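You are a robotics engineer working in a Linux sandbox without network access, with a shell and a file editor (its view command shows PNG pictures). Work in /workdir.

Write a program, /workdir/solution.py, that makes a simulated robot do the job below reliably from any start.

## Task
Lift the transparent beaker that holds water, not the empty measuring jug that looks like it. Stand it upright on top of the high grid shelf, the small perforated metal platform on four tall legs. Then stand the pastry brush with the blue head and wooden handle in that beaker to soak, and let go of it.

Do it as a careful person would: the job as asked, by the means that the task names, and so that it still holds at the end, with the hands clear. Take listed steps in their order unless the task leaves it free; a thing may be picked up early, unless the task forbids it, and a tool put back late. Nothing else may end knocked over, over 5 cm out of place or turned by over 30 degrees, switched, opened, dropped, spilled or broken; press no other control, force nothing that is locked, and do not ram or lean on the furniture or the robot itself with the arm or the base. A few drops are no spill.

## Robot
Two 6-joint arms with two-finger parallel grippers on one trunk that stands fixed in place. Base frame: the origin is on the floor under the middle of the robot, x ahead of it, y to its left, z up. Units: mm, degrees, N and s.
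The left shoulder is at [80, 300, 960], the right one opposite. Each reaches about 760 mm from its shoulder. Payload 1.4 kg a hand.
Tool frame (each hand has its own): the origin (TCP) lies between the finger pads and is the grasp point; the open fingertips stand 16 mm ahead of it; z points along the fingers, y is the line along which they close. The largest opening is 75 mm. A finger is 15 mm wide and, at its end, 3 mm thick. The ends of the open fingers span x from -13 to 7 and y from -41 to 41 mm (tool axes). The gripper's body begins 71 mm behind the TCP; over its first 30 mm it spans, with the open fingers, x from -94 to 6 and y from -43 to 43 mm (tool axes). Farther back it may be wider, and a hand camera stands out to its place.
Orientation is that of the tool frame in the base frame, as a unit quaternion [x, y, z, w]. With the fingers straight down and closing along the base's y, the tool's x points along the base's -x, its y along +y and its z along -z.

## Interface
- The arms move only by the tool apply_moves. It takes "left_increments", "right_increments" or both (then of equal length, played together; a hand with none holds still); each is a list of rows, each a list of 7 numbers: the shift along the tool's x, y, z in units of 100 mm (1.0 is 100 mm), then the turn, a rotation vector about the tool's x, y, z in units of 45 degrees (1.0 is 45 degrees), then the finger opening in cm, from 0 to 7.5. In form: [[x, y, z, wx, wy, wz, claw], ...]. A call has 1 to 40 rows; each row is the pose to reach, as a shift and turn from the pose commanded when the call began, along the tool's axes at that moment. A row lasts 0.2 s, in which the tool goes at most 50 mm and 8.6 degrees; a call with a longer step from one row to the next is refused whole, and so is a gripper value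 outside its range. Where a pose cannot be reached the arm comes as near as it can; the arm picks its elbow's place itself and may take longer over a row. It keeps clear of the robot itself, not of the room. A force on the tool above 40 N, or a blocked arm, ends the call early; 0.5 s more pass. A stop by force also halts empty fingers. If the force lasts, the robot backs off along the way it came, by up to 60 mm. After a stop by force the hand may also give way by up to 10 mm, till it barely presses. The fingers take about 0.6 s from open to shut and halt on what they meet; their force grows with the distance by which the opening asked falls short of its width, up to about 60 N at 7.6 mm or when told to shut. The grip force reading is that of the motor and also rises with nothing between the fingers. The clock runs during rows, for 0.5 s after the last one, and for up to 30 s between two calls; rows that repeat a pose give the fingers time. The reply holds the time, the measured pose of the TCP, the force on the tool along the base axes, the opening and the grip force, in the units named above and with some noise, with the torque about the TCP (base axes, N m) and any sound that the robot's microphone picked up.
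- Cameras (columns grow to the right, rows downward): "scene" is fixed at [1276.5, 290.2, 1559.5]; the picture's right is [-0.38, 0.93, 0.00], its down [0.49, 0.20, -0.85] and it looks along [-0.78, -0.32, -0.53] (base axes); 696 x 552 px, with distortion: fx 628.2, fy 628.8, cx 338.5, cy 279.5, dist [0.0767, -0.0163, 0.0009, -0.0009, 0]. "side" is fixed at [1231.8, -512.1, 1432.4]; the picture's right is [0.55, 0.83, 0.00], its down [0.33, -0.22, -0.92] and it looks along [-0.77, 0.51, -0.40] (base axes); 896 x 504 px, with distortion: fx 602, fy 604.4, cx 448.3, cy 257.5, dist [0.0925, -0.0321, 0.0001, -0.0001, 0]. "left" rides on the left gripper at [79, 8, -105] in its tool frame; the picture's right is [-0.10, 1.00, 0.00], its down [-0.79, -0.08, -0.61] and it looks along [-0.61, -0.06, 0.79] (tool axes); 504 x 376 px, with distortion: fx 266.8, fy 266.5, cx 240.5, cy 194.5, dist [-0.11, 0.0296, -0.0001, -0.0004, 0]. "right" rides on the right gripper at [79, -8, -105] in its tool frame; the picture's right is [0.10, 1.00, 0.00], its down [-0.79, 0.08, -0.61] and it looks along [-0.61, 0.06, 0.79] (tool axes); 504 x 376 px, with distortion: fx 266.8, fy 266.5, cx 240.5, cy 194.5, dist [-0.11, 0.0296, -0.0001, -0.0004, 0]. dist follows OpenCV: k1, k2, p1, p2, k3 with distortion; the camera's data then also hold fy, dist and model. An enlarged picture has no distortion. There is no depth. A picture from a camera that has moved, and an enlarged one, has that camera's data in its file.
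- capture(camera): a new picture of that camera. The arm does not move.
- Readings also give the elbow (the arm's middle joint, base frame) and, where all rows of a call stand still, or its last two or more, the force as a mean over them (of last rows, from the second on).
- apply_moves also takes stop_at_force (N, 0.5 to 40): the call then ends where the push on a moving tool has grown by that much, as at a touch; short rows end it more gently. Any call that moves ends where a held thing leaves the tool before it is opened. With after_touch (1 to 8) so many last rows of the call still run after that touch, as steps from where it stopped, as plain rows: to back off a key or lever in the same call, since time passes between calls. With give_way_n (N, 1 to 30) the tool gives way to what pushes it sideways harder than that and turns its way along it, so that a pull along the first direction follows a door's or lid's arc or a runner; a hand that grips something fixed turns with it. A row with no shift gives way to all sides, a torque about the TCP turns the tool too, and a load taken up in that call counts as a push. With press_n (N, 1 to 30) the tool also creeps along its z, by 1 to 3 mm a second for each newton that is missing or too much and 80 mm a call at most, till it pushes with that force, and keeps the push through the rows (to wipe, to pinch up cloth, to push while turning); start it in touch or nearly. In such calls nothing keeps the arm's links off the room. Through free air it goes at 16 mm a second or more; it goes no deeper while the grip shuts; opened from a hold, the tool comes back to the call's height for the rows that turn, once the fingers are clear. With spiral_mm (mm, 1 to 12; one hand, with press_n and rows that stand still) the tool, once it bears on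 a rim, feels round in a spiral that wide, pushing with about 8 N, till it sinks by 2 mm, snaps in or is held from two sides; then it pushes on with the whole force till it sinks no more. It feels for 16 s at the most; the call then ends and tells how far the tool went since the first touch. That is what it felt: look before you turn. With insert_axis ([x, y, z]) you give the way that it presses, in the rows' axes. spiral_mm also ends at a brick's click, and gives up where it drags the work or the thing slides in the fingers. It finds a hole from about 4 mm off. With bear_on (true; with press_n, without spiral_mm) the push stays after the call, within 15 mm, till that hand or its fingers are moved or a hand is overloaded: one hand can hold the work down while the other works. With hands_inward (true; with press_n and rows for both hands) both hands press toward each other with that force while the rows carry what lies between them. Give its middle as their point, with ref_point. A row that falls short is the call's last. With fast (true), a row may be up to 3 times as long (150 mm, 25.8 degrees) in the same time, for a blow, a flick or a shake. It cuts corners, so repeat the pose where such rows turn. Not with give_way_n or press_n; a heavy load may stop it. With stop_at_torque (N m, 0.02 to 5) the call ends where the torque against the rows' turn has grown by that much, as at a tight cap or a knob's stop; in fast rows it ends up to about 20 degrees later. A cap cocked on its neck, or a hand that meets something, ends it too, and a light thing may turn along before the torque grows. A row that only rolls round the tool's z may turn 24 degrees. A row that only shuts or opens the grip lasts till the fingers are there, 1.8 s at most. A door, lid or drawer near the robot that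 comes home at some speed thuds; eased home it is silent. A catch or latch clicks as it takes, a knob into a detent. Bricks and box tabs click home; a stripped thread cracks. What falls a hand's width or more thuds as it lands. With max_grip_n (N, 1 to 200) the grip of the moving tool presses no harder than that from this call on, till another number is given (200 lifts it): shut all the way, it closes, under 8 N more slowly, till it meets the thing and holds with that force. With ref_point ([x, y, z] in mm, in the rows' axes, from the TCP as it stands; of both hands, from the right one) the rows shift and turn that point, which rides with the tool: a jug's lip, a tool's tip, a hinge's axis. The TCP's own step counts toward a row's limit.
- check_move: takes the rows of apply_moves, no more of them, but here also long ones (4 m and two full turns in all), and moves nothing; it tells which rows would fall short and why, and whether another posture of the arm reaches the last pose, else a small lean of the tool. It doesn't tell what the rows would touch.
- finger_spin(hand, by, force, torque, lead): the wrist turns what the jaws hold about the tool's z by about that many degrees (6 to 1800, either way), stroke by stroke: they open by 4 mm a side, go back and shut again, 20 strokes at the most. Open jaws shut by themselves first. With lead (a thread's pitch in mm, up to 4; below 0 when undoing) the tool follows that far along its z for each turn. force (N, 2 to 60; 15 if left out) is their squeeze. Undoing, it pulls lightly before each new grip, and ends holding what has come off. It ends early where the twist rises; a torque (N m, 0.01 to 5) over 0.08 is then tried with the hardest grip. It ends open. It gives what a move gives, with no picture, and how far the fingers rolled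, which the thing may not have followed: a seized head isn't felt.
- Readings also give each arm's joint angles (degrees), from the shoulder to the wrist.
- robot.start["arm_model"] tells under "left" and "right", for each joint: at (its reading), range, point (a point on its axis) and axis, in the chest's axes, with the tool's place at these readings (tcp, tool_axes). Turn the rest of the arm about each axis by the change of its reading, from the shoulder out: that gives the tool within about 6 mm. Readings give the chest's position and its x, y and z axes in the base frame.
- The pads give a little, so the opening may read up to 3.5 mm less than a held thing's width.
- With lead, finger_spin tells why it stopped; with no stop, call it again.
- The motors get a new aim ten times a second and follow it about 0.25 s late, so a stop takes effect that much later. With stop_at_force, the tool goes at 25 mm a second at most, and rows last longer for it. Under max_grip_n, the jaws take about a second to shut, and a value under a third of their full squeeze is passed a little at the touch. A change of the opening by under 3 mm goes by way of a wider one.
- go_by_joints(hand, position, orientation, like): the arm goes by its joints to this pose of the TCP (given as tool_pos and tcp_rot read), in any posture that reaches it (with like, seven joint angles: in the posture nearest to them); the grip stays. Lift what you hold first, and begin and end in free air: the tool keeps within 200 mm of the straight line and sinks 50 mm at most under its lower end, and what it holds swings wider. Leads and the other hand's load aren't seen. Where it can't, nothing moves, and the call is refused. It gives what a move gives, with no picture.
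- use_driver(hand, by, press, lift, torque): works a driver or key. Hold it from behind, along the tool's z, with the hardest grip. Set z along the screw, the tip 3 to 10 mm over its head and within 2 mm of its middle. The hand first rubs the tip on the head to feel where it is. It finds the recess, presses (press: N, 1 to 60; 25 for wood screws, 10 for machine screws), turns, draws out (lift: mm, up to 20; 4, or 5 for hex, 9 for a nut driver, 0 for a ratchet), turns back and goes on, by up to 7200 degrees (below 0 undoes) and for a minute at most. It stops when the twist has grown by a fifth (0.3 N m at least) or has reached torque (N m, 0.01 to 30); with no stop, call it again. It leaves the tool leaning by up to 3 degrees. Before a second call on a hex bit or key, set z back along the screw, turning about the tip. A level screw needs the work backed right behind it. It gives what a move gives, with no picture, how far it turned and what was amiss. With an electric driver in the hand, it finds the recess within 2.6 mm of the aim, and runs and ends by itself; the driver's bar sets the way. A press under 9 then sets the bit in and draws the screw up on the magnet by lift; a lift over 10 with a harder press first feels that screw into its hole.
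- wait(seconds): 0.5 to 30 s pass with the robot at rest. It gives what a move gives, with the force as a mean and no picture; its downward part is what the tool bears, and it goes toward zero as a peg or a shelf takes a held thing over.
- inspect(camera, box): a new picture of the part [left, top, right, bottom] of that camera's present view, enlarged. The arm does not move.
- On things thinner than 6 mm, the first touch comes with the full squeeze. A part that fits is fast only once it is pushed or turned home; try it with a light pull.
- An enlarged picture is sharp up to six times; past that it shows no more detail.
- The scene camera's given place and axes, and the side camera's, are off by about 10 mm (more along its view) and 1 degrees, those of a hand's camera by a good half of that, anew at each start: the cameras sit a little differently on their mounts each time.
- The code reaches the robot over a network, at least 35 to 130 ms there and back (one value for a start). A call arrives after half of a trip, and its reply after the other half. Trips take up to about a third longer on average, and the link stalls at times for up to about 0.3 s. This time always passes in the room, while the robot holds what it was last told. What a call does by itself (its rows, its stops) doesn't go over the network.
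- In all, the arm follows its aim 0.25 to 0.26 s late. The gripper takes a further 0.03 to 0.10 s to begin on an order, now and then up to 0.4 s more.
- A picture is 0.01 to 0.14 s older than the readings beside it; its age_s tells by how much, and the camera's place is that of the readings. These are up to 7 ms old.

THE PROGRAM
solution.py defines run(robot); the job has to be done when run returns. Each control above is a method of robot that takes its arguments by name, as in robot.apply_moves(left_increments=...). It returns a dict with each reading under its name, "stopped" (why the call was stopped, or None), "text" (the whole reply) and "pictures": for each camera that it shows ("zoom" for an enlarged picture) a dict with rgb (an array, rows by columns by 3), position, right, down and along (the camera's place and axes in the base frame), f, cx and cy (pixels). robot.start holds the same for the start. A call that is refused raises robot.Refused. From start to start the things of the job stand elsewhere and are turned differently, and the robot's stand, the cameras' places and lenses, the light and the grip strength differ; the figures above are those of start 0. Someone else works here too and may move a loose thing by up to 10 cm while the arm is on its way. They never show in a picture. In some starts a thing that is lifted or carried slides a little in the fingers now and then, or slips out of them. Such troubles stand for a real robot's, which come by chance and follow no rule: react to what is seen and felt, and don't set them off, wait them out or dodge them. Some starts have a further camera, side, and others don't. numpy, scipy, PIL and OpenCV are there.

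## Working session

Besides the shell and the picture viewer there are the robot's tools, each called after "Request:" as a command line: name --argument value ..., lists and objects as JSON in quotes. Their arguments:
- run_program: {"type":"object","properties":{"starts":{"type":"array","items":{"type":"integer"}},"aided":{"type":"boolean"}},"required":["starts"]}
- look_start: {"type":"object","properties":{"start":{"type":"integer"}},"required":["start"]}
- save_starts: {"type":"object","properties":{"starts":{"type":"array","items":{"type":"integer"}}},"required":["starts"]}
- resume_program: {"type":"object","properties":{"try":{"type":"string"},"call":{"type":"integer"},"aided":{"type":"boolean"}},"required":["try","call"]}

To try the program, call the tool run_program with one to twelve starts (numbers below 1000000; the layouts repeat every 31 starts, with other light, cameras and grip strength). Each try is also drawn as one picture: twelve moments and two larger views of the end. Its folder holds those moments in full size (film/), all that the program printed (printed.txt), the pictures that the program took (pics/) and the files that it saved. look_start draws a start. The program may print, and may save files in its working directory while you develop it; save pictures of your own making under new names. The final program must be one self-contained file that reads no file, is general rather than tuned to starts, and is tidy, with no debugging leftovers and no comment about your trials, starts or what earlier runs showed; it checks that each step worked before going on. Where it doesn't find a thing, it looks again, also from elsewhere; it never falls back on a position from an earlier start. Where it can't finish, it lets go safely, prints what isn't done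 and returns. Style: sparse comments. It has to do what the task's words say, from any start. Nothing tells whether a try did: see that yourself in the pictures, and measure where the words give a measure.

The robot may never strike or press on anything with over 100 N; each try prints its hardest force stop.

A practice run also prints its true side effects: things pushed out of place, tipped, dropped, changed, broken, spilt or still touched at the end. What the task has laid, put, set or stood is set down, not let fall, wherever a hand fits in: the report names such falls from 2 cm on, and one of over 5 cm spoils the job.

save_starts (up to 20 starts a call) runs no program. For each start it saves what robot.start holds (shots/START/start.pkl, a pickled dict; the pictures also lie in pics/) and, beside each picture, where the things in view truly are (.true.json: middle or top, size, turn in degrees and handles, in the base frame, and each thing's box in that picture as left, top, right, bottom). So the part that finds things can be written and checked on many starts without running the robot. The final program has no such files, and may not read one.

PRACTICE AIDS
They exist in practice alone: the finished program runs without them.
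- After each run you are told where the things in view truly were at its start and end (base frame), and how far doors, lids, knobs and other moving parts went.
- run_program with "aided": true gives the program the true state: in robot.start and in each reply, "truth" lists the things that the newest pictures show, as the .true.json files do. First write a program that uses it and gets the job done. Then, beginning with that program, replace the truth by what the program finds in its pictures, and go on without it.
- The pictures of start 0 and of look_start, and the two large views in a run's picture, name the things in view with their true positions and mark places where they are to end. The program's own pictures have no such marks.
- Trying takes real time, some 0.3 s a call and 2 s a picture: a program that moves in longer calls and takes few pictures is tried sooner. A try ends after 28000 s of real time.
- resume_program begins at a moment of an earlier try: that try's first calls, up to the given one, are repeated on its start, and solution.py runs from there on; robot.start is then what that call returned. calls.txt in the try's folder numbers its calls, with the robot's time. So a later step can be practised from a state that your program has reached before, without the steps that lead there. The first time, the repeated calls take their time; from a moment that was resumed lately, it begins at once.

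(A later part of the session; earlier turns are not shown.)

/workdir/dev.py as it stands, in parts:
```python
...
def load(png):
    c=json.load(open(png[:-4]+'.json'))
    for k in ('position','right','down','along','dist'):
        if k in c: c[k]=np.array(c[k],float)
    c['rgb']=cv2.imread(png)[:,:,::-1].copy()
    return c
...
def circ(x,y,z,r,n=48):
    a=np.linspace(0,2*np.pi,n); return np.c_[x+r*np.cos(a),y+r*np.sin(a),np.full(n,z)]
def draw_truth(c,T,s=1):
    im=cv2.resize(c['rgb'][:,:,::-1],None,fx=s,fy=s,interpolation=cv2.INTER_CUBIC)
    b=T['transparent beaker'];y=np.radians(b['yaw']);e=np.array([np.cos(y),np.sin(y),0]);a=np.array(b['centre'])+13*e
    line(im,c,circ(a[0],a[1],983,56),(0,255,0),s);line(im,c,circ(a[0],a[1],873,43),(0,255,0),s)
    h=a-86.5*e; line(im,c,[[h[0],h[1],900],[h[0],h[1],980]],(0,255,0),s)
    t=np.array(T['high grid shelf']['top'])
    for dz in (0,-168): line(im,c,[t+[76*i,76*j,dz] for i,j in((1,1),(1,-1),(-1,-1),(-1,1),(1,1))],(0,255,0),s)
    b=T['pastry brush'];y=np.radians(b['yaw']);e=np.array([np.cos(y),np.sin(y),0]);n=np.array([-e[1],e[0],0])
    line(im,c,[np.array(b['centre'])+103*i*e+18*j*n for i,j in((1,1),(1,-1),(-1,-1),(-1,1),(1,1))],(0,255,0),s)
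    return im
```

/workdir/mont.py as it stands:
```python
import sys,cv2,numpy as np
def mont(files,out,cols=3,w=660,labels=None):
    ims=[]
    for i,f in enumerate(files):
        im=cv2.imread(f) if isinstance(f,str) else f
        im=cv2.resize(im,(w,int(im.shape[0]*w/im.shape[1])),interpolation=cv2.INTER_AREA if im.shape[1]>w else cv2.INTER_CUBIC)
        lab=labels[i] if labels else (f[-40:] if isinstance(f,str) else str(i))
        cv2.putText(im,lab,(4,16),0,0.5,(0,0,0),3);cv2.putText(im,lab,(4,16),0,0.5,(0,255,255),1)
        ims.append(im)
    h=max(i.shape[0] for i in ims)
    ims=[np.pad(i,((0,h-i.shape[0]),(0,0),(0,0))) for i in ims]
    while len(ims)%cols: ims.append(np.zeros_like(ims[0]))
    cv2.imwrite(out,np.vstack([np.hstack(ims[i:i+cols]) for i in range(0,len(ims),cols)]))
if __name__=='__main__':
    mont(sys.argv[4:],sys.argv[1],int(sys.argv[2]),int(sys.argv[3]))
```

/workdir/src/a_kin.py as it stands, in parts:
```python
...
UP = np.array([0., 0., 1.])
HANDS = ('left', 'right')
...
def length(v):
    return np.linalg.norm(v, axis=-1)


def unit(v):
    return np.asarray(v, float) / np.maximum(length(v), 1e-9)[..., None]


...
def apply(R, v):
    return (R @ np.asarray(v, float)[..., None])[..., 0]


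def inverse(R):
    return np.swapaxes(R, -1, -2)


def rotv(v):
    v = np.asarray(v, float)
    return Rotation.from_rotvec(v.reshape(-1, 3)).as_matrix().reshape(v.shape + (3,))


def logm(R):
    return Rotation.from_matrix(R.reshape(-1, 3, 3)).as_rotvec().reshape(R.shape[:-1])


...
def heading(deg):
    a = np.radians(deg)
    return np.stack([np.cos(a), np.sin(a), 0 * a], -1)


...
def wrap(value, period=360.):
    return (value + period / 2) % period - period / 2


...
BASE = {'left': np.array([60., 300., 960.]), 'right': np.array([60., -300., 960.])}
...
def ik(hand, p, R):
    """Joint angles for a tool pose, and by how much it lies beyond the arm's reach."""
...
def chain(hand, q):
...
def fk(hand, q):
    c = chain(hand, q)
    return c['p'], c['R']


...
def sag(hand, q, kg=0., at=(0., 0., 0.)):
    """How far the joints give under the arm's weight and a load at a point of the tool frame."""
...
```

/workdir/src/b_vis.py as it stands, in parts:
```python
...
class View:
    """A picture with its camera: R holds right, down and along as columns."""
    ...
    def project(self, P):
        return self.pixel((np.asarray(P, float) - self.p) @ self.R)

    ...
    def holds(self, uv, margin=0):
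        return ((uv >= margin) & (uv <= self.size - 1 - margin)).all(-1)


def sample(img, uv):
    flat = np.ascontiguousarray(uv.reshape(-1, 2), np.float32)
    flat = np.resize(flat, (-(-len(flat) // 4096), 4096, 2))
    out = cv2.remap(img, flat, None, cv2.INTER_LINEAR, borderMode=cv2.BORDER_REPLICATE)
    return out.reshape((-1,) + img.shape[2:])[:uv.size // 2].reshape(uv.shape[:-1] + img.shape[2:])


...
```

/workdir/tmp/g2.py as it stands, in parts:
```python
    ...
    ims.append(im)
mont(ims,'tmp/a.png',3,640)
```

View /workdir/runs/009_start2/film.png

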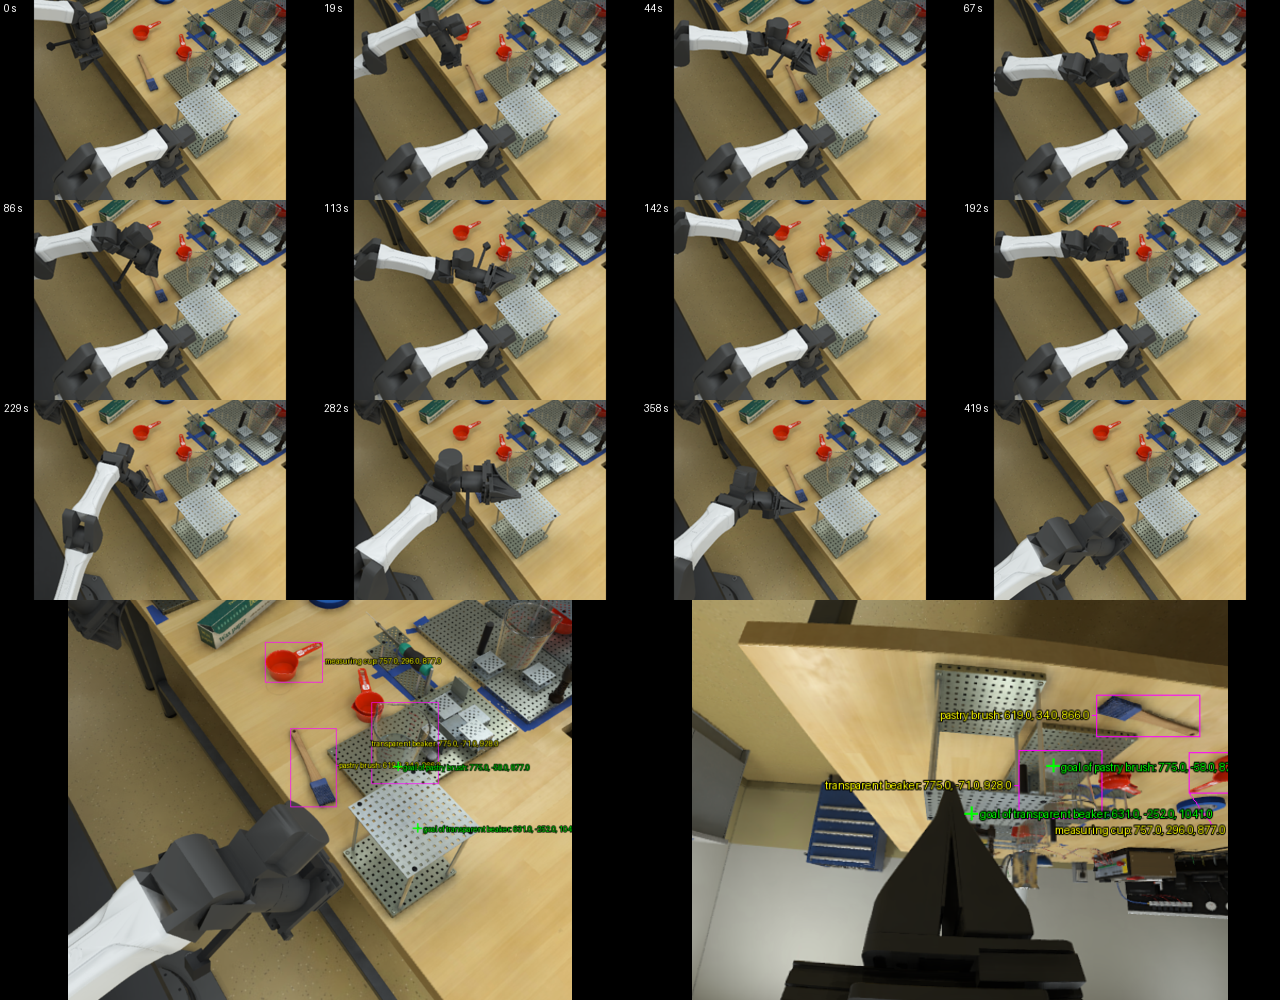

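```bash
cd /workdir && cat > tmp/cal11.py <<'EOF'
import sys,time; sys.path.insert(0,'.')
from dev import *
exec(open('src/a_kin.py').read()+open('src/b_vis.py').read())
np.set_printoptions(suppress=True,linewidth=220,precision=2)
P=pickle.load(open('tmp/marks2.pkl','rb'))
def axes(hand,q):
    c=chain(hand,q); z=np.broadcast_to(UP,c['n'].shape)
    A=np.stack([z,c['n'],c['n'],c['n'],-c['x0'],c['R'][...,2]],-1)
    O=np.stack([0*z+BASE[hand],c['shoulder'],c['elbow'],c['knuckle'],c['wrist'],c['wrist']],-1)
    return c,A,np.cross(A,c['p'][...,None]-O,axis=-2)*np.pi/180
def rob(A,b,s,prior):
    w=np.ones(len(b))
    for _ in range(20):
        x=np.linalg.lstsq(np.r_[A*(w/s)[:,None],np.diag(1/prior)],np.r_[b*w/s,0*prior],rcond=None)[0]; r=b-A@x; w=1/np.sqrt(1+(r/s/2.5)**2)
    return x,r
def views(key):
    sh,mp,mR,mx,M=P[key]; hand=key[1]
    M=[m for m in M if m['g']['rms']<.3 and m['g']['doubt'].max()<.12]
    q=np.array([m['q'] for m in M]); R0=np.array([m['R'] for m in M]); p0=np.array([m['p'] for m in M])
    Rc=inverse(np.array([m['g']['axes'] for m in M])); dR=np.degrees(logm(Rc@inverse(R0@mR)))
    c,A,J=axes(hand,q)
    x,r=rob(np.concatenate([A,R0,A[...,3:4]*sag(hand,q)[:,None,3:4]+A[...,4:5]*sag(hand,q)[:,None,4:5],A[...,1:2]*sag(hand,q)[:,None,1:2]+A[...,2:3]*sag(hand,q)[:,None,2:3]],-1).reshape(-1,11),dR.ravel(),np.full(dR.size,.12),np.r_[4,1e-3,1e-3,4,4,4,.6,.6,.6,3,3])
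    Rt=Rc@(rotv(np.radians(x[6:9]))@mR).T
    o=sh-np.array([[0,0,168*(m['kind']>0)] for m in M])
    dp=o-apply(Rc,[m['g']['spot'] for m in M])-Rt@(mp+mx)-p0
    ex=np.array([m['g']['whole'] and m['kind']<2 for m in M])
    for i in np.flatnonzero(~ex):
        j=np.flatnonzero(ex); ref=np.median(dp[j[np.argsort(length((q[j]-q[i])*[1,1,1,1,1,.3]))[:3]]],0)
        dp[i,:2]=ref[:2]+wrap(dp[i,:2]-ref[:2]+(0 if M[i]['g']['whole'] else 6.35),12.7)
    return M,q,p0,R0,Rt,dp,ex,x,r.reshape(-1,3)
if __name__=='__main__':
  for key in P:
    M,q,p0,R0,Rt,dp,ex,x,r=views(key)
    print(key,'rot',x,'rms',np.sqrt((r**2).mean(0)),'mad',1.48*np.median(np.abs(r),0),'dp',dp[ex].mean(0),dp[ex].std(0))
  for key in ((12,'right'),(9,'left')):
    M,q,p0,R0,Rt,dp,ex,x,r=views(key); qt,over=ik(key[1],p0+dp,Rt); seen=set()
    for i in np.argsort(q[:,2]):
        if M[i]['k'] in seen or not ex[i]: continue
        seen.add(M[i]['k']); print(q[i].round(0),p0[i].round(0),'dp',dp[i].round(1),'r',r[i],'dq',(qt[i]-q[i]).round(1),'dspan %.1f'%(over[i]-ik(key[1],p0[i],R0[i])[1]))
EOF
python3 tmp/cal11.py
```

```text
(12, 'left') rot [-0.36 -0.   -0.   -4.75  0.85 -0.58 -0.06 -0.18 -0.01  0.64  0.39] rms [0.18 0.15 0.15] mad [0.2  0.11 0.13] dp [-14.28  -3.47  11.52] [4.15 2.3  5.08]
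(12, 'right') rot [-0.1  -0.   -0.   -5.41  0.46  4.17 -0.37 -0.43  0.09 -0.21  1.09] rms [0.37 0.3  0.25] mad [0.26 0.26 0.24] dp [-13.5    0.83   9.73] [6.13 4.19 5.83]
(5, 'left') rot [-0.13 -0.   -0.   -1.91  0.15 -0.31 -0.92 -0.22 -0.01  1.02  0.35] rms [0.16 0.11 0.15] mad [0.13 0.08 0.13] dp [-3.95  0.13  1.39] [1.83 1.12 1.7 ]
(5, 'right') rot [ 0.49 -0.   -0.   -4.05 -0.84  0.4   0.43 -0.41  0.01 -0.57  0.65] rms [0.48 0.28 0.18] mad [0.47 0.16 0.11] dp [-10.17   1.61  10.48] [4.17 2.92 4.3 ]
(2, 'left') rot [-0.09  0.    0.    5.11  1.17  3.77 -0.56 -0.55  0.08  0.86 -0.04] rms [0.16 0.12 0.13] mad [0.13 0.11 0.14] dp [ 16.82   1.74 -24.49] [5.95 3.91 6.18]
(2, 'right') rot [ 0.46 -0.   -0.   -1.17 -1.82  1.04  0.13 -0.28  0.02 -0.41  0.43] rms [0.46 0.24 0.29] mad [0.44 0.2  0.22] dp [-3.42  1.28  0.88] [2.62 2.24 3.12]
(17, 'left') rot [-0.28 -0.   -0.   -3.26  0.82 -3.74 -0.17 -0.31 -0.08  1.04  2.  ] rms [0.3  0.26 0.32] mad [0.28 0.21 0.35] dp [-4.39 -0.05 -1.47] [2.67 1.64 2.15]
(17, 'right') rot [ 1.09 -0.   -0.   -2.89 -3.65 -2.37 -0.17 -0.02 -0.05  0.06  1.13] rms [0.36 0.3  0.17] mad [0.39 0.34 0.19] dp [-6.47  4.53  4.17] [5.66 4.6  6.94]
(9, 'left') rot [-0.3  -0.   -0.   -3.77 -0.06  0.73  0.36 -0.54  0.02  0.49  1.31] rms [0.25 0.24 0.3 ] mad [0.29 0.2  0.31] dp [-12.02  -4.15   5.62] [3.76 2.4  2.35]
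(9, 'right') rot [ 0.33  0.    0.    0.85 -0.72 -0.81  0.62  0.13 -0.02  0.82  1.15] rms [0.21 0.16 0.18] mad [0.2  0.13 0.17] dp [ 3.46 -0.13 -5.4 ] [2.95 2.11 3.34]
(28, 'left') rot [ 0.22 -0.   -0.   -2.34 -1.67 -2.5  -0.14 -0.11 -0.06  0.72  0.14] rms [0.17 0.16 0.24] mad [0.2  0.11 0.17] dp [-8.    1.65  3.29] [3.4  2.44 3.85]
(28, 'right') rot [ 0.35  0.    0.    2.16 -1.35 -2.89 -0.36 -0.29 -0.07  0.07  0.73] rms [0.28 0.2  0.18] mad [0.19 0.19 0.12] dp [ 4.93  1.57 -8.6 ] [3.83 3.21 4.44]
[  -6.   44.   21.   62.   55. -103.] [ 636. -246. 1197.] dp [-17.9  -1.3   9.2] r [0.01 0.24 0.11] dq [ -0.5 -13.1  23.3 -14.    0.8   3.7] dspan -17.3
[27. 37. 24. 78.  1. 69.] [ 497.  -32. 1151.] dp [-8.   6.5  9.3] r [-0.61 -0.04 -0.14] dq [  1.3 -11.6  20.8 -13.5  -1.2   4.9] dspan -16.4
[ 30.  41.  35.  78. -46. -18.] [ 521. -182. 1100.] dp [-9.   5.5 -0.3] r [ 0.15 -0.09 -0.2 ] dq [ 0.8 -7.6 13.  -8.8 -0.2  5.7] dspan -14.0
[-15.  36.  40.  56.  71.  99.] [ 558. -254. 1234.] dp [-16.4  -4.9  10.6] r [ 0.31 -0.24 -0.01] dq [-1.1 -7.  10.9 -7.5  1.5  3.1] dspan -13.5
[  4.  16.  55.  62.  23. -80.] [ 535. -240. 1173.] dp [-10.9   1.3  13.6] r [ 0.09 -0.08 -0.03] dq [ 0.1 -5.7  7.1 -6.2  0.2  4.5] dspan -12.2
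[13. 11. 57. 74.  6. 45.] [ 437. -162. 1157.] dp [-4.7  7.1 15.2] r [-0.18  0.15 -0.  ] dq [ 1.  -4.5  4.5 -4.6 -0.5  4.9] dspan -7.9
[ 28.   8.  66.  54. -28. 103.] [ 495. -111. 1206.] dp [-11.1   8.5  17.1] r [-1.01 -0.13  0.49] dq [ 2.3 -4.2  5.  -5.  -1.9  4.5] dspan -10.5
[-15.  21.  71.  19.  75. -93.] [ 593. -285. 1205.] dp [-19.4  -4.4  12.2] r [ 0.17  0.05 -0.15] dq [-1.3 -4.7  5.6 -4.8  1.5  3.7] dspan -12.5
[-8. 31. 72. 73. 17. 25.] [ 451. -287.  956.] dp [-0.5 -1.6  3.1] r [ 0.08 -0.38 -0.24] dq [-0.8 -5.2  7.2 -6.7  0.5  3.7] dspan -16.7
[ 13.   2.  79.  37. -17. -53.] [ 511. -280. 1195.] dp [-11.9   4.   13.4] r [ 0.13 -0.13  0.37] dq [ 0.6 -4.5  4.4 -4.7  0.   4.4] dspan -11.0
[ 48.  25.  84.  68. -68. -75.] [ 440. -134. 1076.] dp [-17.   -0.9  -4.2] r [-0.18 -0.57 -0.28] dq [ 1.8 -2.   3.5 -0.9 -0.4  9.9] dspan -9.2
[ 41.  19.  99. -39. -71.  94.] [ 543.  -67. 1187.] dp [-23.   -5.9  17.6] r [-0.94 -0.49 -0.05] dq [  1.4  -2.9   5.2 -11.   -0.8  -0.5] dspan -16.3
[  4.  -0. 101.  55.  40. 103.] [ 401. -138. 1079.] dp [-6.7 -1.2 10.1] r [ 0.19 -0.18 -0.09] dq [-0.2 -5.   4.6 -4.7  0.5  4.3] dspan -14.7
[ 21. -14. 102.  56.  -9. -99.] [ 404. -246. 1102.] dp [-9.9  3.1 12.2] r [-0.05  0.19 -0.19] dq [ 1.7 -3.9  2.1 -2.6 -1.   5.7] dspan -6.6
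[-13.  -5. 104.  16.  50. 100.] [ 470. -233. 1187.] dp [-18.3  -3.1  16.8] r [ 0.35 -0.24  0.2 ] dq [-1.4 -4.7  3.9 -3.9  1.9  4. ] dspan -12.5
[-21.  32. 107.  65.  67.  70.] [ 411. -256.  951.] dp [-8.9 -6.1  0.6] r [-0.05 -0.64 -0.27] dq [-1.7 -2.9  4.2 -3.4  0.1  0.8] dspan -14.1
[ 46.  -0. 107.  -3. -48. -97.] [ 463. -104. 1176.] dp [-20.1   1.3   9.4] r [-0.43 -0.4   0.45] dq [ 2.6 -3.4  3.6 -5.1 -2.   3.9] dspan -12.0
[ 52.  -7. 108.  31. -54. -89.] [ 395. -130. 1142.] dp [-15.4   3.9   6.2] r [-0.63  0.11  0.1 ] dq [ 2.9 -2.   1.  -0.8 -2.1  7. ] dspan -3.2
[ 10. -11. 111.   3.   6. -90.] [ 516. -250. 1178.] dp [-17.6   0.5  17.4] r [-0.08  0.03  0.32] dq [ 0.4 -4.6  3.3 -3.4  0.1  4.2] dspan -11.2
[ 56.  27. 117. -37. -75. -99.] [ 431.  -58. 1018.] dp [-16.7  -4.4   3.6] r [-0.82 -0.54  0.26] dq [ 1.7 -1.9  4.2 -8.6 -1.4  2. ] dspan -15.1
[-16.   7. 118. -47.  71. -98.] [ 533. -289. 1171.] dp [-26.4   1.   12. ] r [-0.14 -0.05  0.51] dq [-1.3 -4.3  4.6 -6.4  2.1  5.6] dspan -16.7
[-53.  44.  25.  48.  38.  68.] [ 505.  -71. 1194.] dp [-13.9  -6.8   3.6] r [-0.2  -0.57 -0.33] dq [-1.8 -7.  13.8 -9.4  1.1  0.5] dspan -9.8
[-20.  60.  27. -17. -71.  87.] [ 622.  -54. 1227.] dp [-18.4  -1.1   3.8] r [ 0.34  0.3  -0.63] dq [-0.6 -7.7 14.7 -8.4 -0.5  1. ] dspan -11.6
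[-19.  47.  30.  35. -56. 104.] [ 617.  -13. 1188.] dp [-11.2  -2.7   7.4] r [-0.1   0.24 -0.11] dq [-0.6 -6.  10.9 -7.2  0.1  0.3] dspan -9.4
[-28.  40.  32.  73. -27. -93.] [ 470.  -45. 1132.] dp [-8.8 -4.1  3.3] r [-0.21 -0.29  0.47] dq [-1.  -7.  12.6 -8.9  0.7 -0.3] dspan -12.1
[-40.  43.  32.  72.   5. 104.] [ 524.  -13. 1085.] dp [-6.3 -5.6  4.9] r [-0.3  -0.06  0.4 ] dq [-1.  -5.2  9.5 -6.8  0.4 -0.3] dspan -8.6
[ -15.   48.   33.   29.  -56. -105.] [ 574.  -10. 1199.] dp [-16.4  -2.6   4.6] r [-0.09 -0.25 -0.18] dq [-0.7 -7.  12.6 -8.   0.2  0.6] dspan -12.6
[-51.  49.  48.  77.  13.  60.] [419. -18. 938.] dp [-6.1 -6.8 -0.8] r [ 0.08 -0.15  0.66] dq [-1.2 -2.8  5.3 -4.6  0.3 -0.8] dspan -7.5
[-22.  34.  48.  80. -33. -90.] [ 436.    7. 1088.] dp [-8.  -5.7  2.8] r [-0.07 -0.17  0.3 ] dq [-1.1 -4.5  7.2 -6.   0.4 -0.5] dspan -10.7
[-45.  35.  49.  28.  22.  64.] [ 555.  -50. 1171.] dp [-11.   -4.2   6.1] r [-0.08 -0.41 -0.03] dq [-1.3 -3.5  6.4 -5.4  0.9  0.6] dspan -9.4
[-29.  34.  58.   5. -17.  84.] [ 633.  -25. 1197.] dp [-12.3  -4.    9.1] r [-0.01  0.12 -0.28] dq [-0.9 -2.9  4.5 -3.7  0.3  0.6] dspan -8.0
[-42.  36.  60.  58.   0. -89.] [429. -86. 991.] dp [-9.1 -8.8  4.8] r [ 0.22 -0.07  0.24] dq [-1.6 -2.4  3.7 -3.5  0.9 -0.6] dspan -6.7
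[-54.  23.  65.  51.  27. 102.] [ 452.  -37. 1127.] dp [-9.7 -7.   4.3] r [-0.01 -0.35  0.2 ] dq [-1.7 -2.   3.3 -3.5  1.2 -0.4] dspan -6.7
[ -29.   24.   71.   44.  -34. -103.] [ 441.  -58. 1106.] dp [-9.7 -3.5  5.2] r [-0.1  -0.22  0.41] dq [-1.1 -3.3  4.8 -4.7  0.8 -0.3] dspan -10.8
[-23.  25.  72.  17. -49. 104.] [ 557.  -19. 1160.] dp [-11.   -3.2   8.9] r [ 0.02  0.25 -0.1 ] dq [-0.8 -2.7  3.6 -3.2  0.3  0.4] dspan -8.1
[-36.  16.  78.  19. -11. -93.] [ 463.  -87. 1170.] dp [-15.1  -6.4   6.8] r [ 0.19 -0.28 -0.09] dq [-1.9 -2.6  3.6 -3.5  1.5  0.5] dspan -8.9
[-20.  36.  81. -49. -58.  94.] [ 590.  -19. 1190.] dp [-18.4  -1.6   8.2] r [ 0.41  0.   -0.58] dq [-0.6 -2.8  3.9 -2.8 -0.5  1.2] dspan -10.1
[-53.  13.  83.  16.  15. 101.] [ 456.  -77. 1172.] dp [-12.3  -4.1   7.4] r [ 0.09 -0.33 -0.05] dq [-1.7 -1.9  2.9 -3.5  1.3  0.6] dspan -7.6
[-27.  19.  87. -16. -36. -99.] [ 480.  -67. 1206.] dp [-16.9  -1.6   5.9] r [ 0.14 -0.34 -0.21] dq [-1.1 -2.8  3.8 -3.3  0.5  1.1] dspan -10.4
[-52.  22.  89. -31.  42.  97.] [ 502.  -32. 1208.] dp [-15.3   0.3   6.8] r [ 0.22 -0.78 -0.04] dq [-1.4 -1.7  3.3 -5.1  0.9  2.1] dspan -9.3
[-53.  34.  95.  15.  50.  97.] [478.   7. 955.] dp [-8.2 -2.9  4.1] r [-0.01 -0.25  0.18] dq [-1.1 -1.5  2.5 -2.7  0.6 -0.3] dspan -7.4
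[ -23.   29.  118.  -61.  -35. -100.] [ 485.  -20. 1041.] dp [-16.7   0.    8.7] r [ 0.48 -0.02 -0.23] dq [-0.7 -2.7  3.4 -2.5  0.1  1.3] dspan -12.2
```

```bash
cd /workdir && cat > tmp/cal12.py <<'EOF'
import sys,time; sys.path.insert(0,'.'); sys.path.insert(0,'tmp')
from cal11 import *
def feats(hand,q,p0,R0,mp):
    """twists: (N,6,k) rot deg / TCP mm ; camera-only ones too"""
    c,A,J=axes(hand,q); N=len(q); Z=np.zeros((N,3,3)); I=np.broadcast_to(np.eye(3),(N,3,3)); F={}
    def rot(ax,org): return np.concatenate([ax,np.cross(ax,(p0-org)[...,None],axis=-2)*np.pi/180],1)
    def tr(ax): return np.concatenate([0*ax,ax],1)
    JJ=np.concatenate([A,J],1); s=sag(hand,q); e=heading(q[:,0])
    F['joint']=JJ,4
    F['jointrot']=np.concatenate([A,0*J],1),4
    F['jointpos']=np.concatenate([0*A,J],1),4
    F['basepos']=tr(I),10; F['baserot']=rot(I[...,:2],BASE[hand]),1
    F['toolpos']=tr(R0),5
    F['toolrot']=np.concatenate([R0[...,:2],Z[...,:2]],1),2
    F['mount']=rot(R0,p0+R0@mp),.7
    F['sag']=JJ[...,1:5]*s[:,None,1:5],2
    F['links']=tr(np.stack([e,c['n'],unit(c['elbow']-c['shoulder']),unit(c['knuckle']-c['elbow']),unit(c['wrist']-c['knuckle']),c['x0']],-1)),6
    t=np.radians(q)
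    F['scale']=JJ*(t-t.mean(0))[:,None,:],2
    F['sin']=np.concatenate([JJ*np.sin(t)[:,None,:],JJ*np.cos(t)[:,None,:]],-1),1
    F['j4skew']=np.concatenate([rot(np.stack([unit(c['wrist']-c['knuckle']),c['x0']],-1),c['knuckle']),rot(e[...,None],c['shoulder']),rot(np.cross(c['x0'],R0[...,2])[...,None],c['wrist'])],-1),1
    d=(p0-p0.mean(0))/100
    F['field']=np.concatenate([tr(I)*d[:,None,k:k+1] for k in range(3)],-1),3
    return F
def dataset(key):
    sh,mp,mR,mx,M=P[key]; M,q,p0,R0,Rt,dp,ex,x,r=views(key)
    k=q[:,2]>36
    Rc=inverse(np.array([m['g']['axes'] for m in M])); Rt2=Rc@mR.T
    dp=dp+Rt@(mp+mx)-Rt2@(mp+mx)
    y=np.c_[np.degrees(logm(Rt2@inverse(R0))),dp]
    return feats(key[1],q[k],p0[k],R0[k],mp+mx),y[k],q[k]
DS={k:dataset(k) for k in P}
def tryit(names,show=False):
    out=[]
    for key,(F,y,q) in DS.items():
        A=np.concatenate([F[n][0] for n in names],-1); pr=np.concatenate([np.full(F[n][0].shape[-1],F[n][1]) for n in names])
        x,r=rob(A.reshape(-1,A.shape[-1]),y.ravel(),np.tile([.15]*3+[1.2]*3,len(y)),pr); r=r.reshape(-1,6)
        out.append(np.sqrt(np.mean(np.minimum(r**2,np.array([1]*3+[50]*3)),0)))
        if show: print('  ',key,out[-1],x.round(1))
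    print(names,len(pr),np.mean(out,0))
if __name__=='__main__':
  b=['joint','mount']
  tryit(b)
  for n in DS[12,'left'][0]:
    if n not in b: tryit(b+[n])
  b=b+['basepos']
  for n in DS[12,'left'][0]:
    if n not in b: tryit(b+[n])
EOF
python3 tmp/cal12.py
```

```text
['joint', 'mount'] 9 [0.34 0.24 0.23 2.8  3.56 2.69]
['joint', 'mount', 'jointrot'] 15 [0.31 0.22 0.21 2.43 3.29 2.65]
['joint', 'mount', 'jointpos'] 15 [0.31 0.22 0.21 2.43 3.3  2.65]
['joint', 'mount', 'basepos'] 12 [0.3  0.23 0.21 1.57 1.48 1.37]
['joint', 'mount', 'baserot'] 11 [0.22 0.2  0.19 2.76 3.02 2.52]
['joint', 'mount', 'toolpos'] 12 [0.33 0.24 0.24 2.44 2.28 2.45]
['joint', 'mount', 'toolrot'] 11 [0.33 0.24 0.24 2.84 2.94 2.49]
['joint', 'mount', 'sag'] 13 [0.29 0.25 0.25 2.89 3.59 1.87]
['joint', 'mount', 'links'] 15 [0.31 0.23 0.2  1.83 3.75 1.2 ]
['joint', 'mount', 'scale'] 15 [0.28 0.25 0.34 2.45 2.32 1.91]
['joint', 'mount', 'sin'] 21 [0.28 0.25 0.33 2.43 2.25 1.81]
['joint', 'mount', 'j4skew'] 13 [0.25 0.2  0.17 2.6  3.41 2.73]
['joint', 'mount', 'field'] 18 [0.34 0.23 0.24 2.42 2.66 2.13]
['joint', 'mount', 'basepos', 'jointrot'] 18 [0.31 0.22 0.21 1.5  1.39 1.25]
['joint', 'mount', 'basepos', 'jointpos'] 18 [0.31 0.22 0.21 1.5  1.39 1.24]
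['joint', 'mount', 'basepos', 'baserot'] 14 [0.19 0.17 0.15 1.4  1.28 1.18]
['joint', 'mount', 'basepos', 'toolpos'] 15 [0.3  0.23 0.21 1.5  1.4  1.35]
['joint', 'mount', 'basepos', 'toolrot'] 14 [0.3  0.23 0.21 1.52 1.42 1.37]
['joint', 'mount', 'basepos', 'sag'] 16 [0.26 0.2  0.22 1.5  1.52 1.25]
['joint', 'mount', 'basepos', 'links'] 18 [0.3  0.23 0.21 1.45 1.49 1.12]
['joint', 'mount', 'basepos', 'scale'] 18 [0.24 0.2  0.22 1.53 1.53 1.17]
['joint', 'mount', 'basepos', 'sin'] 24 [0.23 0.19 0.22 1.52 1.5  1.15]
['joint', 'mount', 'basepos', 'j4skew'] 16 [0.23 0.2  0.18 1.41 1.38 1.45]
['joint', 'mount', 'basepos', 'field'] 21 [0.3  0.23 0.21 1.37 1.25 0.97]
```

```bash
cd /workdir && cat > tmp/cal13.py <<'EOF'
import sys; sys.path.insert(0,'.'); sys.path.insert(0,'tmp')
from cal12 import *
b=['joint','mount','basepos','baserot','sag']
tryit(b,True)
for n in DS[12,'left'][0]:
    if n not in b: tryit(b+[n])
tryit(b+['links'],True)
EOF
python3 tmp/cal13.py
```

```text
   (12, 'left') [0.18 0.14 0.14 1.61 0.81 1.24] [ -0.4  -0.8   0.5  -4.2   0.9  -0.5  -0.   -0.3  -0.1 -16.6   0.2  -0.9  -0.3  -0.4   0.5   0.6   0.5   0.8]
   (12, 'right') [0.21 0.15 0.16 2.28 1.33 1.04] [ -0.3  -0.5   0.8  -5.    1.    4.3  -0.4  -0.4   0.2 -17.6  -2.5   1.   -0.4  -1.    1.    0.4   0.9   1.2]
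   (5, 'left') [0.12 0.11 0.12 0.99 1.07 0.82] [-0.  -0.9  0.4 -1.4 -0.1 -1.3 -0.9 -0.2  0.8 -2.5  0.3 -2.1  0.4 -0.1  0.2  0.5  0.6  0.7]
   (5, 'right') [0.15 0.17 0.14 0.79 1.02 1.1 ] [  0.3  -0.2   0.5  -3.9  -0.6   0.6   0.4  -0.5  -0.3 -12.2   0.3  -0.    0.   -1.3   1.1   0.3   1.2   1.2]
   (2, 'left') [0.1  0.1  0.13 4.01 2.57 1.11] [ 0.  -1.3  1.7  4.1  1.   3.  -0.6 -0.5  0.8 24.9 -7.1 -4.1 -0.2 -0.6  0.8  1.4  0.8  1.3]
   (2, 'right') [0.19 0.16 0.16 0.56 1.23 1.03] [ 0.5 -0.   1.1 -1.4 -1.6  1.3  0.2 -0.6 -0.1 -0.4  0.6 -1.2 -0.  -1.5  1.   0.3  0.9  1.6]
   (17, 'left') [0.15 0.13 0.11 0.88 1.16 0.82] [-0.  -0.1  0.9 -1.7  0.2 -4.7 -0.2 -0.3  0.3 -2.5 -0.2 -1.9  0.  -1.4  0.7  1.2  0.7  1.6]
   (17, 'right') [0.2  0.19 0.13 1.86 0.9  1.14] [ 1.1 -0.1  0.5 -2.4 -3.7 -2.2 -0.2 -0.2 -0.2 -6.8  3.8  0.3  0.2 -0.9  1.1 -0.   1.4  0.9]
   (9, 'left') [0.15 0.15 0.12 1.03 1.3  0.98] [-0.  -1.   1.  -3.  -0.5  0.3  0.3 -0.5  0.1 -9.7 -1.1 -0.   0.3 -0.8  1.2  0.5  0.7  0.5]
   (9, 'right') [0.17 0.14 0.15 0.97 1.1  0.87] [ 0.2 -0.5  0.3  2.  -0.5 -0.1  0.6  0.1 -0.6  8.7  1.3 -3.6 -0.  -0.5  1.  -0.3  1.3  2. ]
   (28, 'left') [0.12 0.09 0.13 0.89 1.05 0.69] [ 0.4 -0.2  0.2 -2.5 -2.1 -3.  -0.1 -0.1  0.1 -8.3  4.4 -0.6  0.2 -0.7  0.5  0.7  1.   1.8]
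   (28, 'right') [0.2  0.17 0.14 0.79 1.57 0.89] [ 0.3 -0.3  0.8  2.2 -1.1 -2.8 -0.3 -0.3 -0.  12.2  2.5 -1.6 -0.2 -0.6  0.8 -0.   0.7  0.6]
['joint', 'mount', 'basepos', 'baserot', 'sag'] 18 [0.16 0.14 0.14 1.39 1.26 0.98]
['joint', 'mount', 'basepos', 'baserot', 'sag', 'jointrot'] 24 [0.16 0.14 0.14 1.33 1.23 0.94]
['joint', 'mount', 'basepos', 'baserot', 'sag', 'jointpos'] 24 [0.16 0.14 0.14 1.33 1.23 0.94]
['joint', 'mount', 'basepos', 'baserot', 'sag', 'toolpos'] 21 [0.16 0.14 0.14 1.31 1.16 0.96]
['joint', 'mount', 'basepos', 'baserot', 'sag', 'toolrot'] 20 [0.16 0.14 0.14 1.34 1.2  0.96]
['joint', 'mount', 'basepos', 'baserot', 'sag', 'links'] 24 [0.16 0.14 0.13 1.34 1.2  0.86]
['joint', 'mount', 'basepos', 'baserot', 'sag', 'scale'] 24 [0.15 0.13 0.13 1.36 1.22 0.92]
['joint', 'mount', 'basepos', 'baserot', 'sag', 'sin'] 30 [0.15 0.13 0.12 1.36 1.2  0.91]
['joint', 'mount', 'basepos', 'baserot', 'sag', 'j4skew'] 22 [0.16 0.14 0.13 1.38 1.26 0.96]
['joint', 'mount', 'basepos', 'baserot', 'sag', 'field'] 27 [0.16 0.14 0.13 1.28 1.19 0.88]
   (12, 'left') [0.17 0.14 0.13 1.47 0.77 0.97] [ -0.4   0.8  -0.3  -4.3   0.9  -0.5  -0.   -0.3  -0.1 -15.2  -1.    1.9  -0.4  -0.5  -0.2   0.3   0.6   1.2  -2.7   0.6   0.   -2.3  -0.6   0.9]
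   (12, 'right') [0.21 0.15 0.16 2.29 1.11 0.93] [ -0.3   0.1  -0.2  -4.8   1.    4.3  -0.4  -0.4   0.2 -16.7  -2.4   2.1  -0.4  -1.    0.9   1.3   0.7   1.3  -2.4   0.2  -1.5  -0.7  -0.   -0.3]
   (5, 'left') [0.12 0.11 0.12 0.96 1.05 0.73] [-0.  -0.2 -0.2 -1.4 -0.1 -1.3 -0.9 -0.2  0.8 -1.6 -0.2 -0.6  0.3 -0.1 -0.   0.7  0.6  0.8 -2.7 -0.1  0.3 -0.8  0.4 -0.1]
   (5, 'right') [0.15 0.16 0.14 0.78 0.98 0.97] [  0.3   0.6  -0.3  -3.8  -0.6   0.5   0.4  -0.5  -0.3 -11.8   0.4   1.    0.   -1.3   0.9   0.7   1.2   1.4  -1.8   0.   -0.3  -1.1   0.1   0.7]
   (2, 'left') [0.1  0.09 0.13 4.01 2.35 0.75] [ 0.   0.7  0.6  4.1  1.   3.  -0.6 -0.6  0.8 28.3 -5.  -2.9 -0.2 -0.6 -0.   0.6  0.9  1.2  0.2 -3.1 -1.1 -4.4 -2.1 -3. ]
   (2, 'right') [0.19 0.16 0.16 0.52 1.11 0.92] [ 0.5  0.7  0.6 -1.4 -1.7  1.3  0.2 -0.6 -0.2  0.4  1.   0.2  0.  -1.6  0.8  0.4  1.   1.8 -1.4 -0.5 -0.4 -1.1 -0.2  0.8]
   (17, 'left') [0.15 0.13 0.11 0.74 1.16 0.79] [-0.   0.6  0.5 -1.8  0.2 -4.7 -0.2 -0.3  0.3 -0.9 -0.   1.4  0.  -1.5  0.5  1.   0.7  1.7 -1.6 -0.9 -1.7 -0.7 -0.2  0.2]
   (17, 'right') [0.2  0.18 0.13 1.83 0.88 1.13] [ 1.1  0.1  0.2 -2.4 -3.7 -2.1 -0.2 -0.2 -0.3 -6.7  4.1  1.3  0.2 -1.   1.1  0.4  1.3  0.9 -0.7 -0.4 -0.9 -0.1  0.4 -0. ]
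   (9, 'left') [0.15 0.15 0.12 1.   1.26 0.86] [-0.  -0.   0.3 -3.  -0.6  0.4  0.3 -0.5 -0.  -8.6 -0.8  3.   0.2 -0.8  1.  -0.1  0.8  0.8 -0.6 -0.8 -1.6 -1.9 -1.   0.5]
   (9, 'right') [0.17 0.14 0.15 0.92 1.1  0.81] [ 0.2 -0.5  0.2  2.  -0.5 -0.1  0.6  0.1 -0.7  8.7  1.6 -3.   0.  -0.6  1.  -0.2  1.3  2.1 -0.6 -0.4 -0.4  0.9  0.3  0.5]
   (28, 'left') [0.11 0.08 0.13 0.91 1.03 0.62] [ 0.4  0.3  0.2 -2.5 -2.1 -3.  -0.1 -0.1  0.1 -8.   4.4 -0.9  0.2 -0.7  0.1  0.4  0.9  1.9  0.3 -0.1  1.  -1.5 -0.5  0.3]
   (28, 'right') [0.19 0.17 0.14 0.68 1.56 0.85] [ 0.3 -0.2  0.6  2.2 -1.1 -2.8 -0.3 -0.3 -0.  12.8  2.4 -0.2 -0.2 -0.7  0.8  0.3  0.7  0.7 -0.8  0.3 -1.5 -0.3 -0.2 -0.5]
['joint', 'mount', 'basepos', 'baserot', 'sag', 'links'] 24 [0.16 0.14 0.13 1.34 1.2  0.86]
```

```bash
cd /workdir && cat > tmp/cal14.py <<'EOF'
import sys,time; sys.path.insert(0,'.')
from dev import *
exec(open('src/a_kin.py').read()+open('src/b_vis.py').read())
np.set_printoptions(suppress=True,linewidth=220,precision=2)
P=pickle.load(open('tmp/marks2.pkl','rb'))
Q0=np.array([0,26.6,93.2,60,0,0.])
def true(hand,q,x):
    s=sag(hand,q); s[...,1:5]*=x[17:21]
    p,R=fk(hand,q+x[:6]+s); B=rotv(np.radians([x[9],x[10],0]))
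    sh=fk(hand,Q0+x[:6]*[0,0,0,1,1,1])[0]-fk(hand,Q0)[0]
    return (p-BASE[hand])@B.T+BASE[hand]+x[6:9]-sh,B@R
def errs(hand,M,x,sh,mp,mR):
    q=np.array([m['q'] for m in M]); p,R=true(hand,q,x)
    p=p+R@(mp+x[11:14]); R=R@rotv(np.radians(x[14:17]))@mR
    e=np.degrees(logm(R@np.array([m['g']['axes'] for m in M])))
    o=p+apply(R,[m['g']['spot'] for m in M])-sh; o[:,2]+=168*np.array([m['kind']>0 for m in M])
    ex=np.array([m['g']['whole'] and m['kind']<2 for m in M]); half=np.array([0 if m['g']['whole'] else 6.35 for m in M])
    o[~ex,:2]=wrap(o[~ex,:2]+half[~ex,None],12.7)
    return np.c_[e,o],ex
MEAN=np.r_[np.zeros(17),1,1,1,1]; SIG=np.r_[1,1,1,3.5,3,3,6,6,6,1,1,1,1,1,.7,.7,.7,1,1,1,1]
def fit(hand,M,sh,mp,mR,mx,mean=MEAN,sig=SIG):
    x=mean.copy()
    S=np.array([np.r_[np.hypot(.12,3*m['g']['doubt']),1.,1.,1.] for m in M])
    for stage in (0,1):
        def res(x):
            r,ex=errs(hand,M,x,sh,mp+mx,mR); r[~ex,3:5]*=stage; r=(r/S).ravel()
            return np.r_[np.sign(r)*np.sqrt(9*np.log1p(r*r/9)),(x-mean)/sig]
        x=least_squares(res,x,x_scale=sig).x
    return x
if __name__=='__main__':
 X=[]
 for (s,hand),(sh,mp,mR,mx,M) in P.items():
    M=[m for m in M if m['g']['rms']<.35]
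    x=fit(hand,[m for m in M if m['q'][2]>36],sh,mp,mR,mx); r,ex=errs(hand,M,x,sh,mp+mx,mR); X.append(x)
    far=np.array([m['q'][2]<=36 for m in M])
    print(s,hand,x.round(1),'\n     rms',np.sqrt((r[~far]**2).mean(0)),'bad',(np.abs(r[~far,3:]).max(1)>6).sum(),'far',np.sqrt((r[far]**2).mean(0)))
    for m,e in zip(M,r):
        if np.abs(e[3:]).max()>4.5: print('        ',m['k'],m['kind'],m['g']['whole'],len(m['g']['points']),m['q'].round(0),ik(hand,*true(hand,m['q'],x)),e)
 print(np.mean(X,0),'\n',np.std(X,0)); np.save('tmp/X.npy',X)
EOF
python3 tmp/cal14.py
```

```text
12 left [-0.4 -1.   0.3 -4.1  1.  -0.5  0.4  3.1 -3.1 -0.3 -0.3 -0.5  0.   0.9 -0.  -0.2 -0.1  0.8  1.3  0.4  0.6] 
     rms [0.21 0.15 0.15 1.2  1.02 0.82] bad 0 far [0.25 0.63 0.17 4.12 2.8  5.66]
         2 2 False 80 [-14.  53.  23.  52. -57. -93.] (array([-14.55,  41.38,  42.78,  38.46, -55.49, -93.77]), np.float64(-16.44606061026252)) [-0.07 -0.1   0.15  6.   -0.59  3.26]
         2 1 False 109 [-14.  53.  23.  52. -57. -93.] (array([-14.55,  41.38,  42.78,  38.46, -55.49, -93.77]), np.float64(-16.44606061026252)) [-0.28 -0.14  0.16 -5.67 -1.23  3.21]
         2 0 True 144 [-14.  53.  23.  52. -57. -93.] (array([-14.55,  41.38,  42.78,  38.46, -55.49, -93.77]), np.float64(-16.44606061026252)) [-0.02 -0.01  0.12  7.1  -1.1   3.91]
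         16 2 False 45 [-39.  37.  34.  39.  -8. -94.] (array([-40.61,  30.62,  44.78,  31.17,  -5.53, -95.24]), np.float64(-18.77307739357309)) [  0.72  -2.03  -0.12   5.51  -5.1  -16.44]
12 right [-0.4 -0.1  0.3 -5.   0.9  4.4  1.   3.7 -1.1 -0.4 -1.  -0.   0.2  1.8 -0.3 -0.4  0.1  1.   0.8  0.7  1.4] 
     rms [0.21 0.17 0.15 0.62 1.18 0.62] bad 0 far [0.18 0.17 0.14 3.19 2.18 2.98]
         3 0 True 141 [  -6.   44.   21.   62.   55. -103.] (array([ -6.7 ,  32.43,  39.85,  50.21,  56.42, -99.22]), np.float64(-13.307025375481544)) [-0.   -0.28 -0.2   4.95 -1.12  4.63]
         3 2 False 77 [  -6.   44.   21.   62.   55. -103.] (array([ -6.7 ,  32.43,  39.85,  50.21,  56.42, -99.22]), np.float64(-13.307025375481544)) [ 0.06 -0.34 -0.12  5.67 -0.54  4.18]
5 left [ 0.  -1.2  0.4 -1.3 -0.1 -1.1  2.8 -0.7 -2.9  0.3 -0.1 -0.7 -0.6  0.7 -0.9 -0.2  0.6  0.4  1.   0.3  0.6] 
     rms [0.13 0.11 0.12 0.95 1.04 0.55] bad 0 far [0.11 0.09 0.17 1.79 1.79 0.72]
5 right [ 0.3  0.2  0.  -3.9 -0.6  0.5  1.8 -1.1 -1.8  0.1 -1.4  0.1  0.3  1.6  0.5 -0.5 -0.3  1.2  1.   1.1  1.5] 
     rms [0.23 0.19 0.14 0.63 0.97 0.8 ] bad 0 far [0.28 0.31 0.16 1.73 1.18 0.87]
2 left [ 0.1 -0.5 -0.3  5.9  1.   3.1 -4.5 -1.4 -5.  -0.3 -0.9  1.7 -0.4  1.2 -0.6 -0.5  0.7  0.8  1.   0.7  1.8] 
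     rms [0.1  0.09 0.12 1.72 1.29 1.12] bad 0 far [0.11 0.09 0.13 4.56 3.55 3.32]
         2 1 False 61 [-22.  57.  29.  70. -18.  94.] (array([-21.7 ,  65.58,  13.77,  82.26, -17.  ,  97.57]), np.float64(9.79645305833327)) [ 0.02 -0.    0.07 -4.28 -2.64  5.87]
         8 2 False 153 [-41.  58.  31.  32.  42.  90.] (array([-40.65,  67.28,  13.77,  44.29,  42.32,  93.9 ]), np.float64(7.273080254390095)) [ 0.08  0.01  0.25  5.45 -0.7   2.32]
         19 2 False 181 [ -10.   59.   32.   56.  -33. -103.] (array([ -10.64,   68.96,   13.77,   69.02,  -31.37, -100.67]), np.float64(8.534764038821493)) [ 0.06  0.13 -0.01 -4.95 -1.26  2.56]
         26 2 False 183 [-39.  61.  28.  60.  24.  57.] (array([-38.05,  68.75,  13.77,  71.58,  25.  ,  60.73]), np.float64(9.87584060651642)) [ 0.06  0.06 -0.09  6.15  5.84  3.61]
         29 2 False 177 [-36.  65.  32.   3.  44.  86.] (array([-35.64,  75.42,  13.77,  17.12,  44.18,  90.  ]), np.float64(9.594842559896449)) [ 0.25  0.15  0.    5.9  -6.    1.11]
2 right [ 0.5  0.2  0.6 -1.2 -1.7  1.3  2.8 -3.3 -1.3  0.  -1.5 -0.4  0.2  1.7  0.2 -0.6 -0.1  0.9  0.9  0.7  1. ] 
     rms [0.2  0.18 0.15 0.58 1.41 0.72] bad 0 far [0.27 0.12 0.16 0.47 1.64 1.38]
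17 left [-0.  -0.   0.8 -1.6  0.3 -4.5  4.3 -2.2 -3.   0.  -1.5  0.4 -0.3  0.  -0.2 -0.3  0.1  0.6  1.2  0.5  2. ] 
     rms [0.16 0.12 0.13 0.93 1.36 0.49] bad 0 far [0.28 0.13 0.12 0.93 1.41 1.17]
17 right [ 1.1  0.1  0.3 -2.4 -3.7 -2.3  2.6 -8.7 -0.6  0.3 -1.1 -0.3 -0.   0.9 -0.2 -0.2 -0.2  1.1  0.8  1.1  1.4] 
     rms [0.21 0.18 0.11 0.75 1.11 0.61] bad 0 far [0.2  0.18 0.18 0.43 0.66 0.79]
9 left [-0.  -0.5  0.5 -2.9 -0.6  0.3  1.2 -1.2 -1.6  0.2 -0.9  1.   0.   0.7  0.3 -0.5  0.1  1.   0.6  0.7  0.9] 
     rms [0.16 0.17 0.14 0.9  0.91 0.55] bad 0 far [0.21 0.22 0.18 2.09 1.42 1.08]
         2 0 True 121 [-20.  60.  27. -17. -71.  87.] (array([-20.47,  52.52,  39.35, -22.79, -70.77,  89.65]), np.float64(-12.803092529231208)) [ 0.17 -0.45  0.38  4.72 -0.86  2.27]
9 right [ 0.2 -0.3 -0.1  2.1 -0.5 -0.3 -1.  -0.5 -0.9  0.  -0.6 -1.3  0.5  1.1  0.6  0.1 -0.5  0.9  0.7  0.9  1.8] 
     rms [0.25 0.45 0.14 0.79 1.21 0.64] bad 0 far [0.19 0.16 0.2  0.99 1.19 0.8 ]
28 left [ 0.5 -0.4  0.5 -2.4 -2.1 -2.9  2.7 -4.7 -2.7  0.2 -0.8 -0.5 -0.3 -0.3 -0.1 -0.1  0.   0.7  0.8  0.7  2.3] 
     rms [0.14 0.1  0.12 0.94 1.14 0.48] bad 0 far [0.16 0.15 0.14 1.71 1.46 1.38]
28 right [ 0.3 -0.2  0.5  2.3 -1.1 -2.7  1.5 -2.7  0.4 -0.2 -0.8 -0.3 -0.1  1.2 -0.3 -0.4 -0.1  0.9  0.5  0.7  0.9] 
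     rms [0.2  0.18 0.13 0.69 1.33 0.65] bad 0 far [0.38 0.17 0.19 1.8  1.68 1.74]
[ 0.17 -0.32  0.3  -1.22 -0.6  -0.39  1.31 -1.65 -1.96  0.   -0.9  -0.07 -0.04  0.95 -0.09 -0.31  0.03  0.86  0.89  0.71  1.36] 
 [0.39 0.42 0.3  3.02 1.33 2.46 2.18 3.13 1.38 0.23 0.42 0.78 0.31 0.6  0.42 0.2  0.31 0.2  0.22 0.23 0.53]
```

```bash
cd /workdir && cat > tmp/mkviews.py <<'EOF'
import sys; sys.path.insert(0,'.'); sys.path.insert(0,'tmp')
from cal14 import *
X=np.load('tmp/X.npy'); out={}
for x,((s,hand),(sh,mp,mR,mx,M)) in zip(X,P.items()):
    D=pickle.load(open(f'runs/009_start{s}/calib.pkl','rb'))
    for k,L in enumerate([L for L in D['log'] if L['hand']==hand]):
        v=View(L['pic']); R=v.R@mR.T; q=ik(hand,v.p-R@mp,R)[0]
        if q[2]<33: continue
        p,R=true(hand,q,x); pic=dict(L['pic']); pic['position']=p+R@(mp+mx+x[11:14]); R=R@rotv(np.radians(x[14:17]))@mR
        pic['right'],pic['down'],pic['along']=R.T; pic['hand']=hand; pic['k']=k; pic['q']=q
        out.setdefault(s,dict(T=D['T'],pics=[]))['pics'].append(pic)
pickle.dump(out,open('tmp/views.pkl','wb'))
EOF
python3 tmp/mkviews.py; cat > tmp/v1.py <<'EOF'
import sys; sys.path.insert(0,'.')
from dev import *
exec(open('src/a_kin.py').read()+open('src/b_vis.py').read())
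D=pickle.load(open('tmp/views.pkl','rb')); ims=[]
def upright(v,c,half,n=460):
    z=unit(c-v.p); x=unit(np.cross(z,UP)); y=np.cross(z,x); g=np.linspace(-half,half,n)
    return sample(v.rgb,v.project(c+g[None,:,None]*x+g[:,None,None]*y))[:,:,::-1].copy()
for s,d in D.items():
    b=d['T']['transparent beaker']; ax=np.array(b['centre'])+13*heading(b['yaw'])
    for hand in HANDS:
        c=[]
        for pic in d['pics']:
            v=View(pic); uv=v.project(np.r_[circ(*ax[:2],983,60),circ(*ax[:2],873,45)])
            if pic['hand']==hand and v.holds(uv,5).all() and (uv[:,1]<175+1.1*np.abs(uv[:,0]-245)).all(): c.append((-(v.p-ax)[2]/length(v.p-ax)**2,pic['k'],v))
        if c:
            _,k,v=min(c); im=upright(v,ax,110); cv2.putText(im,f'   {s} {hand} {k} d{length(v.p-ax):.0f}',(5,15),0,.5,(0,0,255)); ims.append(im)
mont(ims,'tmp/a.png',4,460)
EOF
python3 tmp/v1.py; ls runs/003_start2/pics
```

```text
000_left.json
000_left.png
000_right.json
000_right.png
000_scene.json
000_scene.png
000_side.json
000_side.png
001_zoom.json
001_zoom.png
002_zoom.json
002_zoom.png
```

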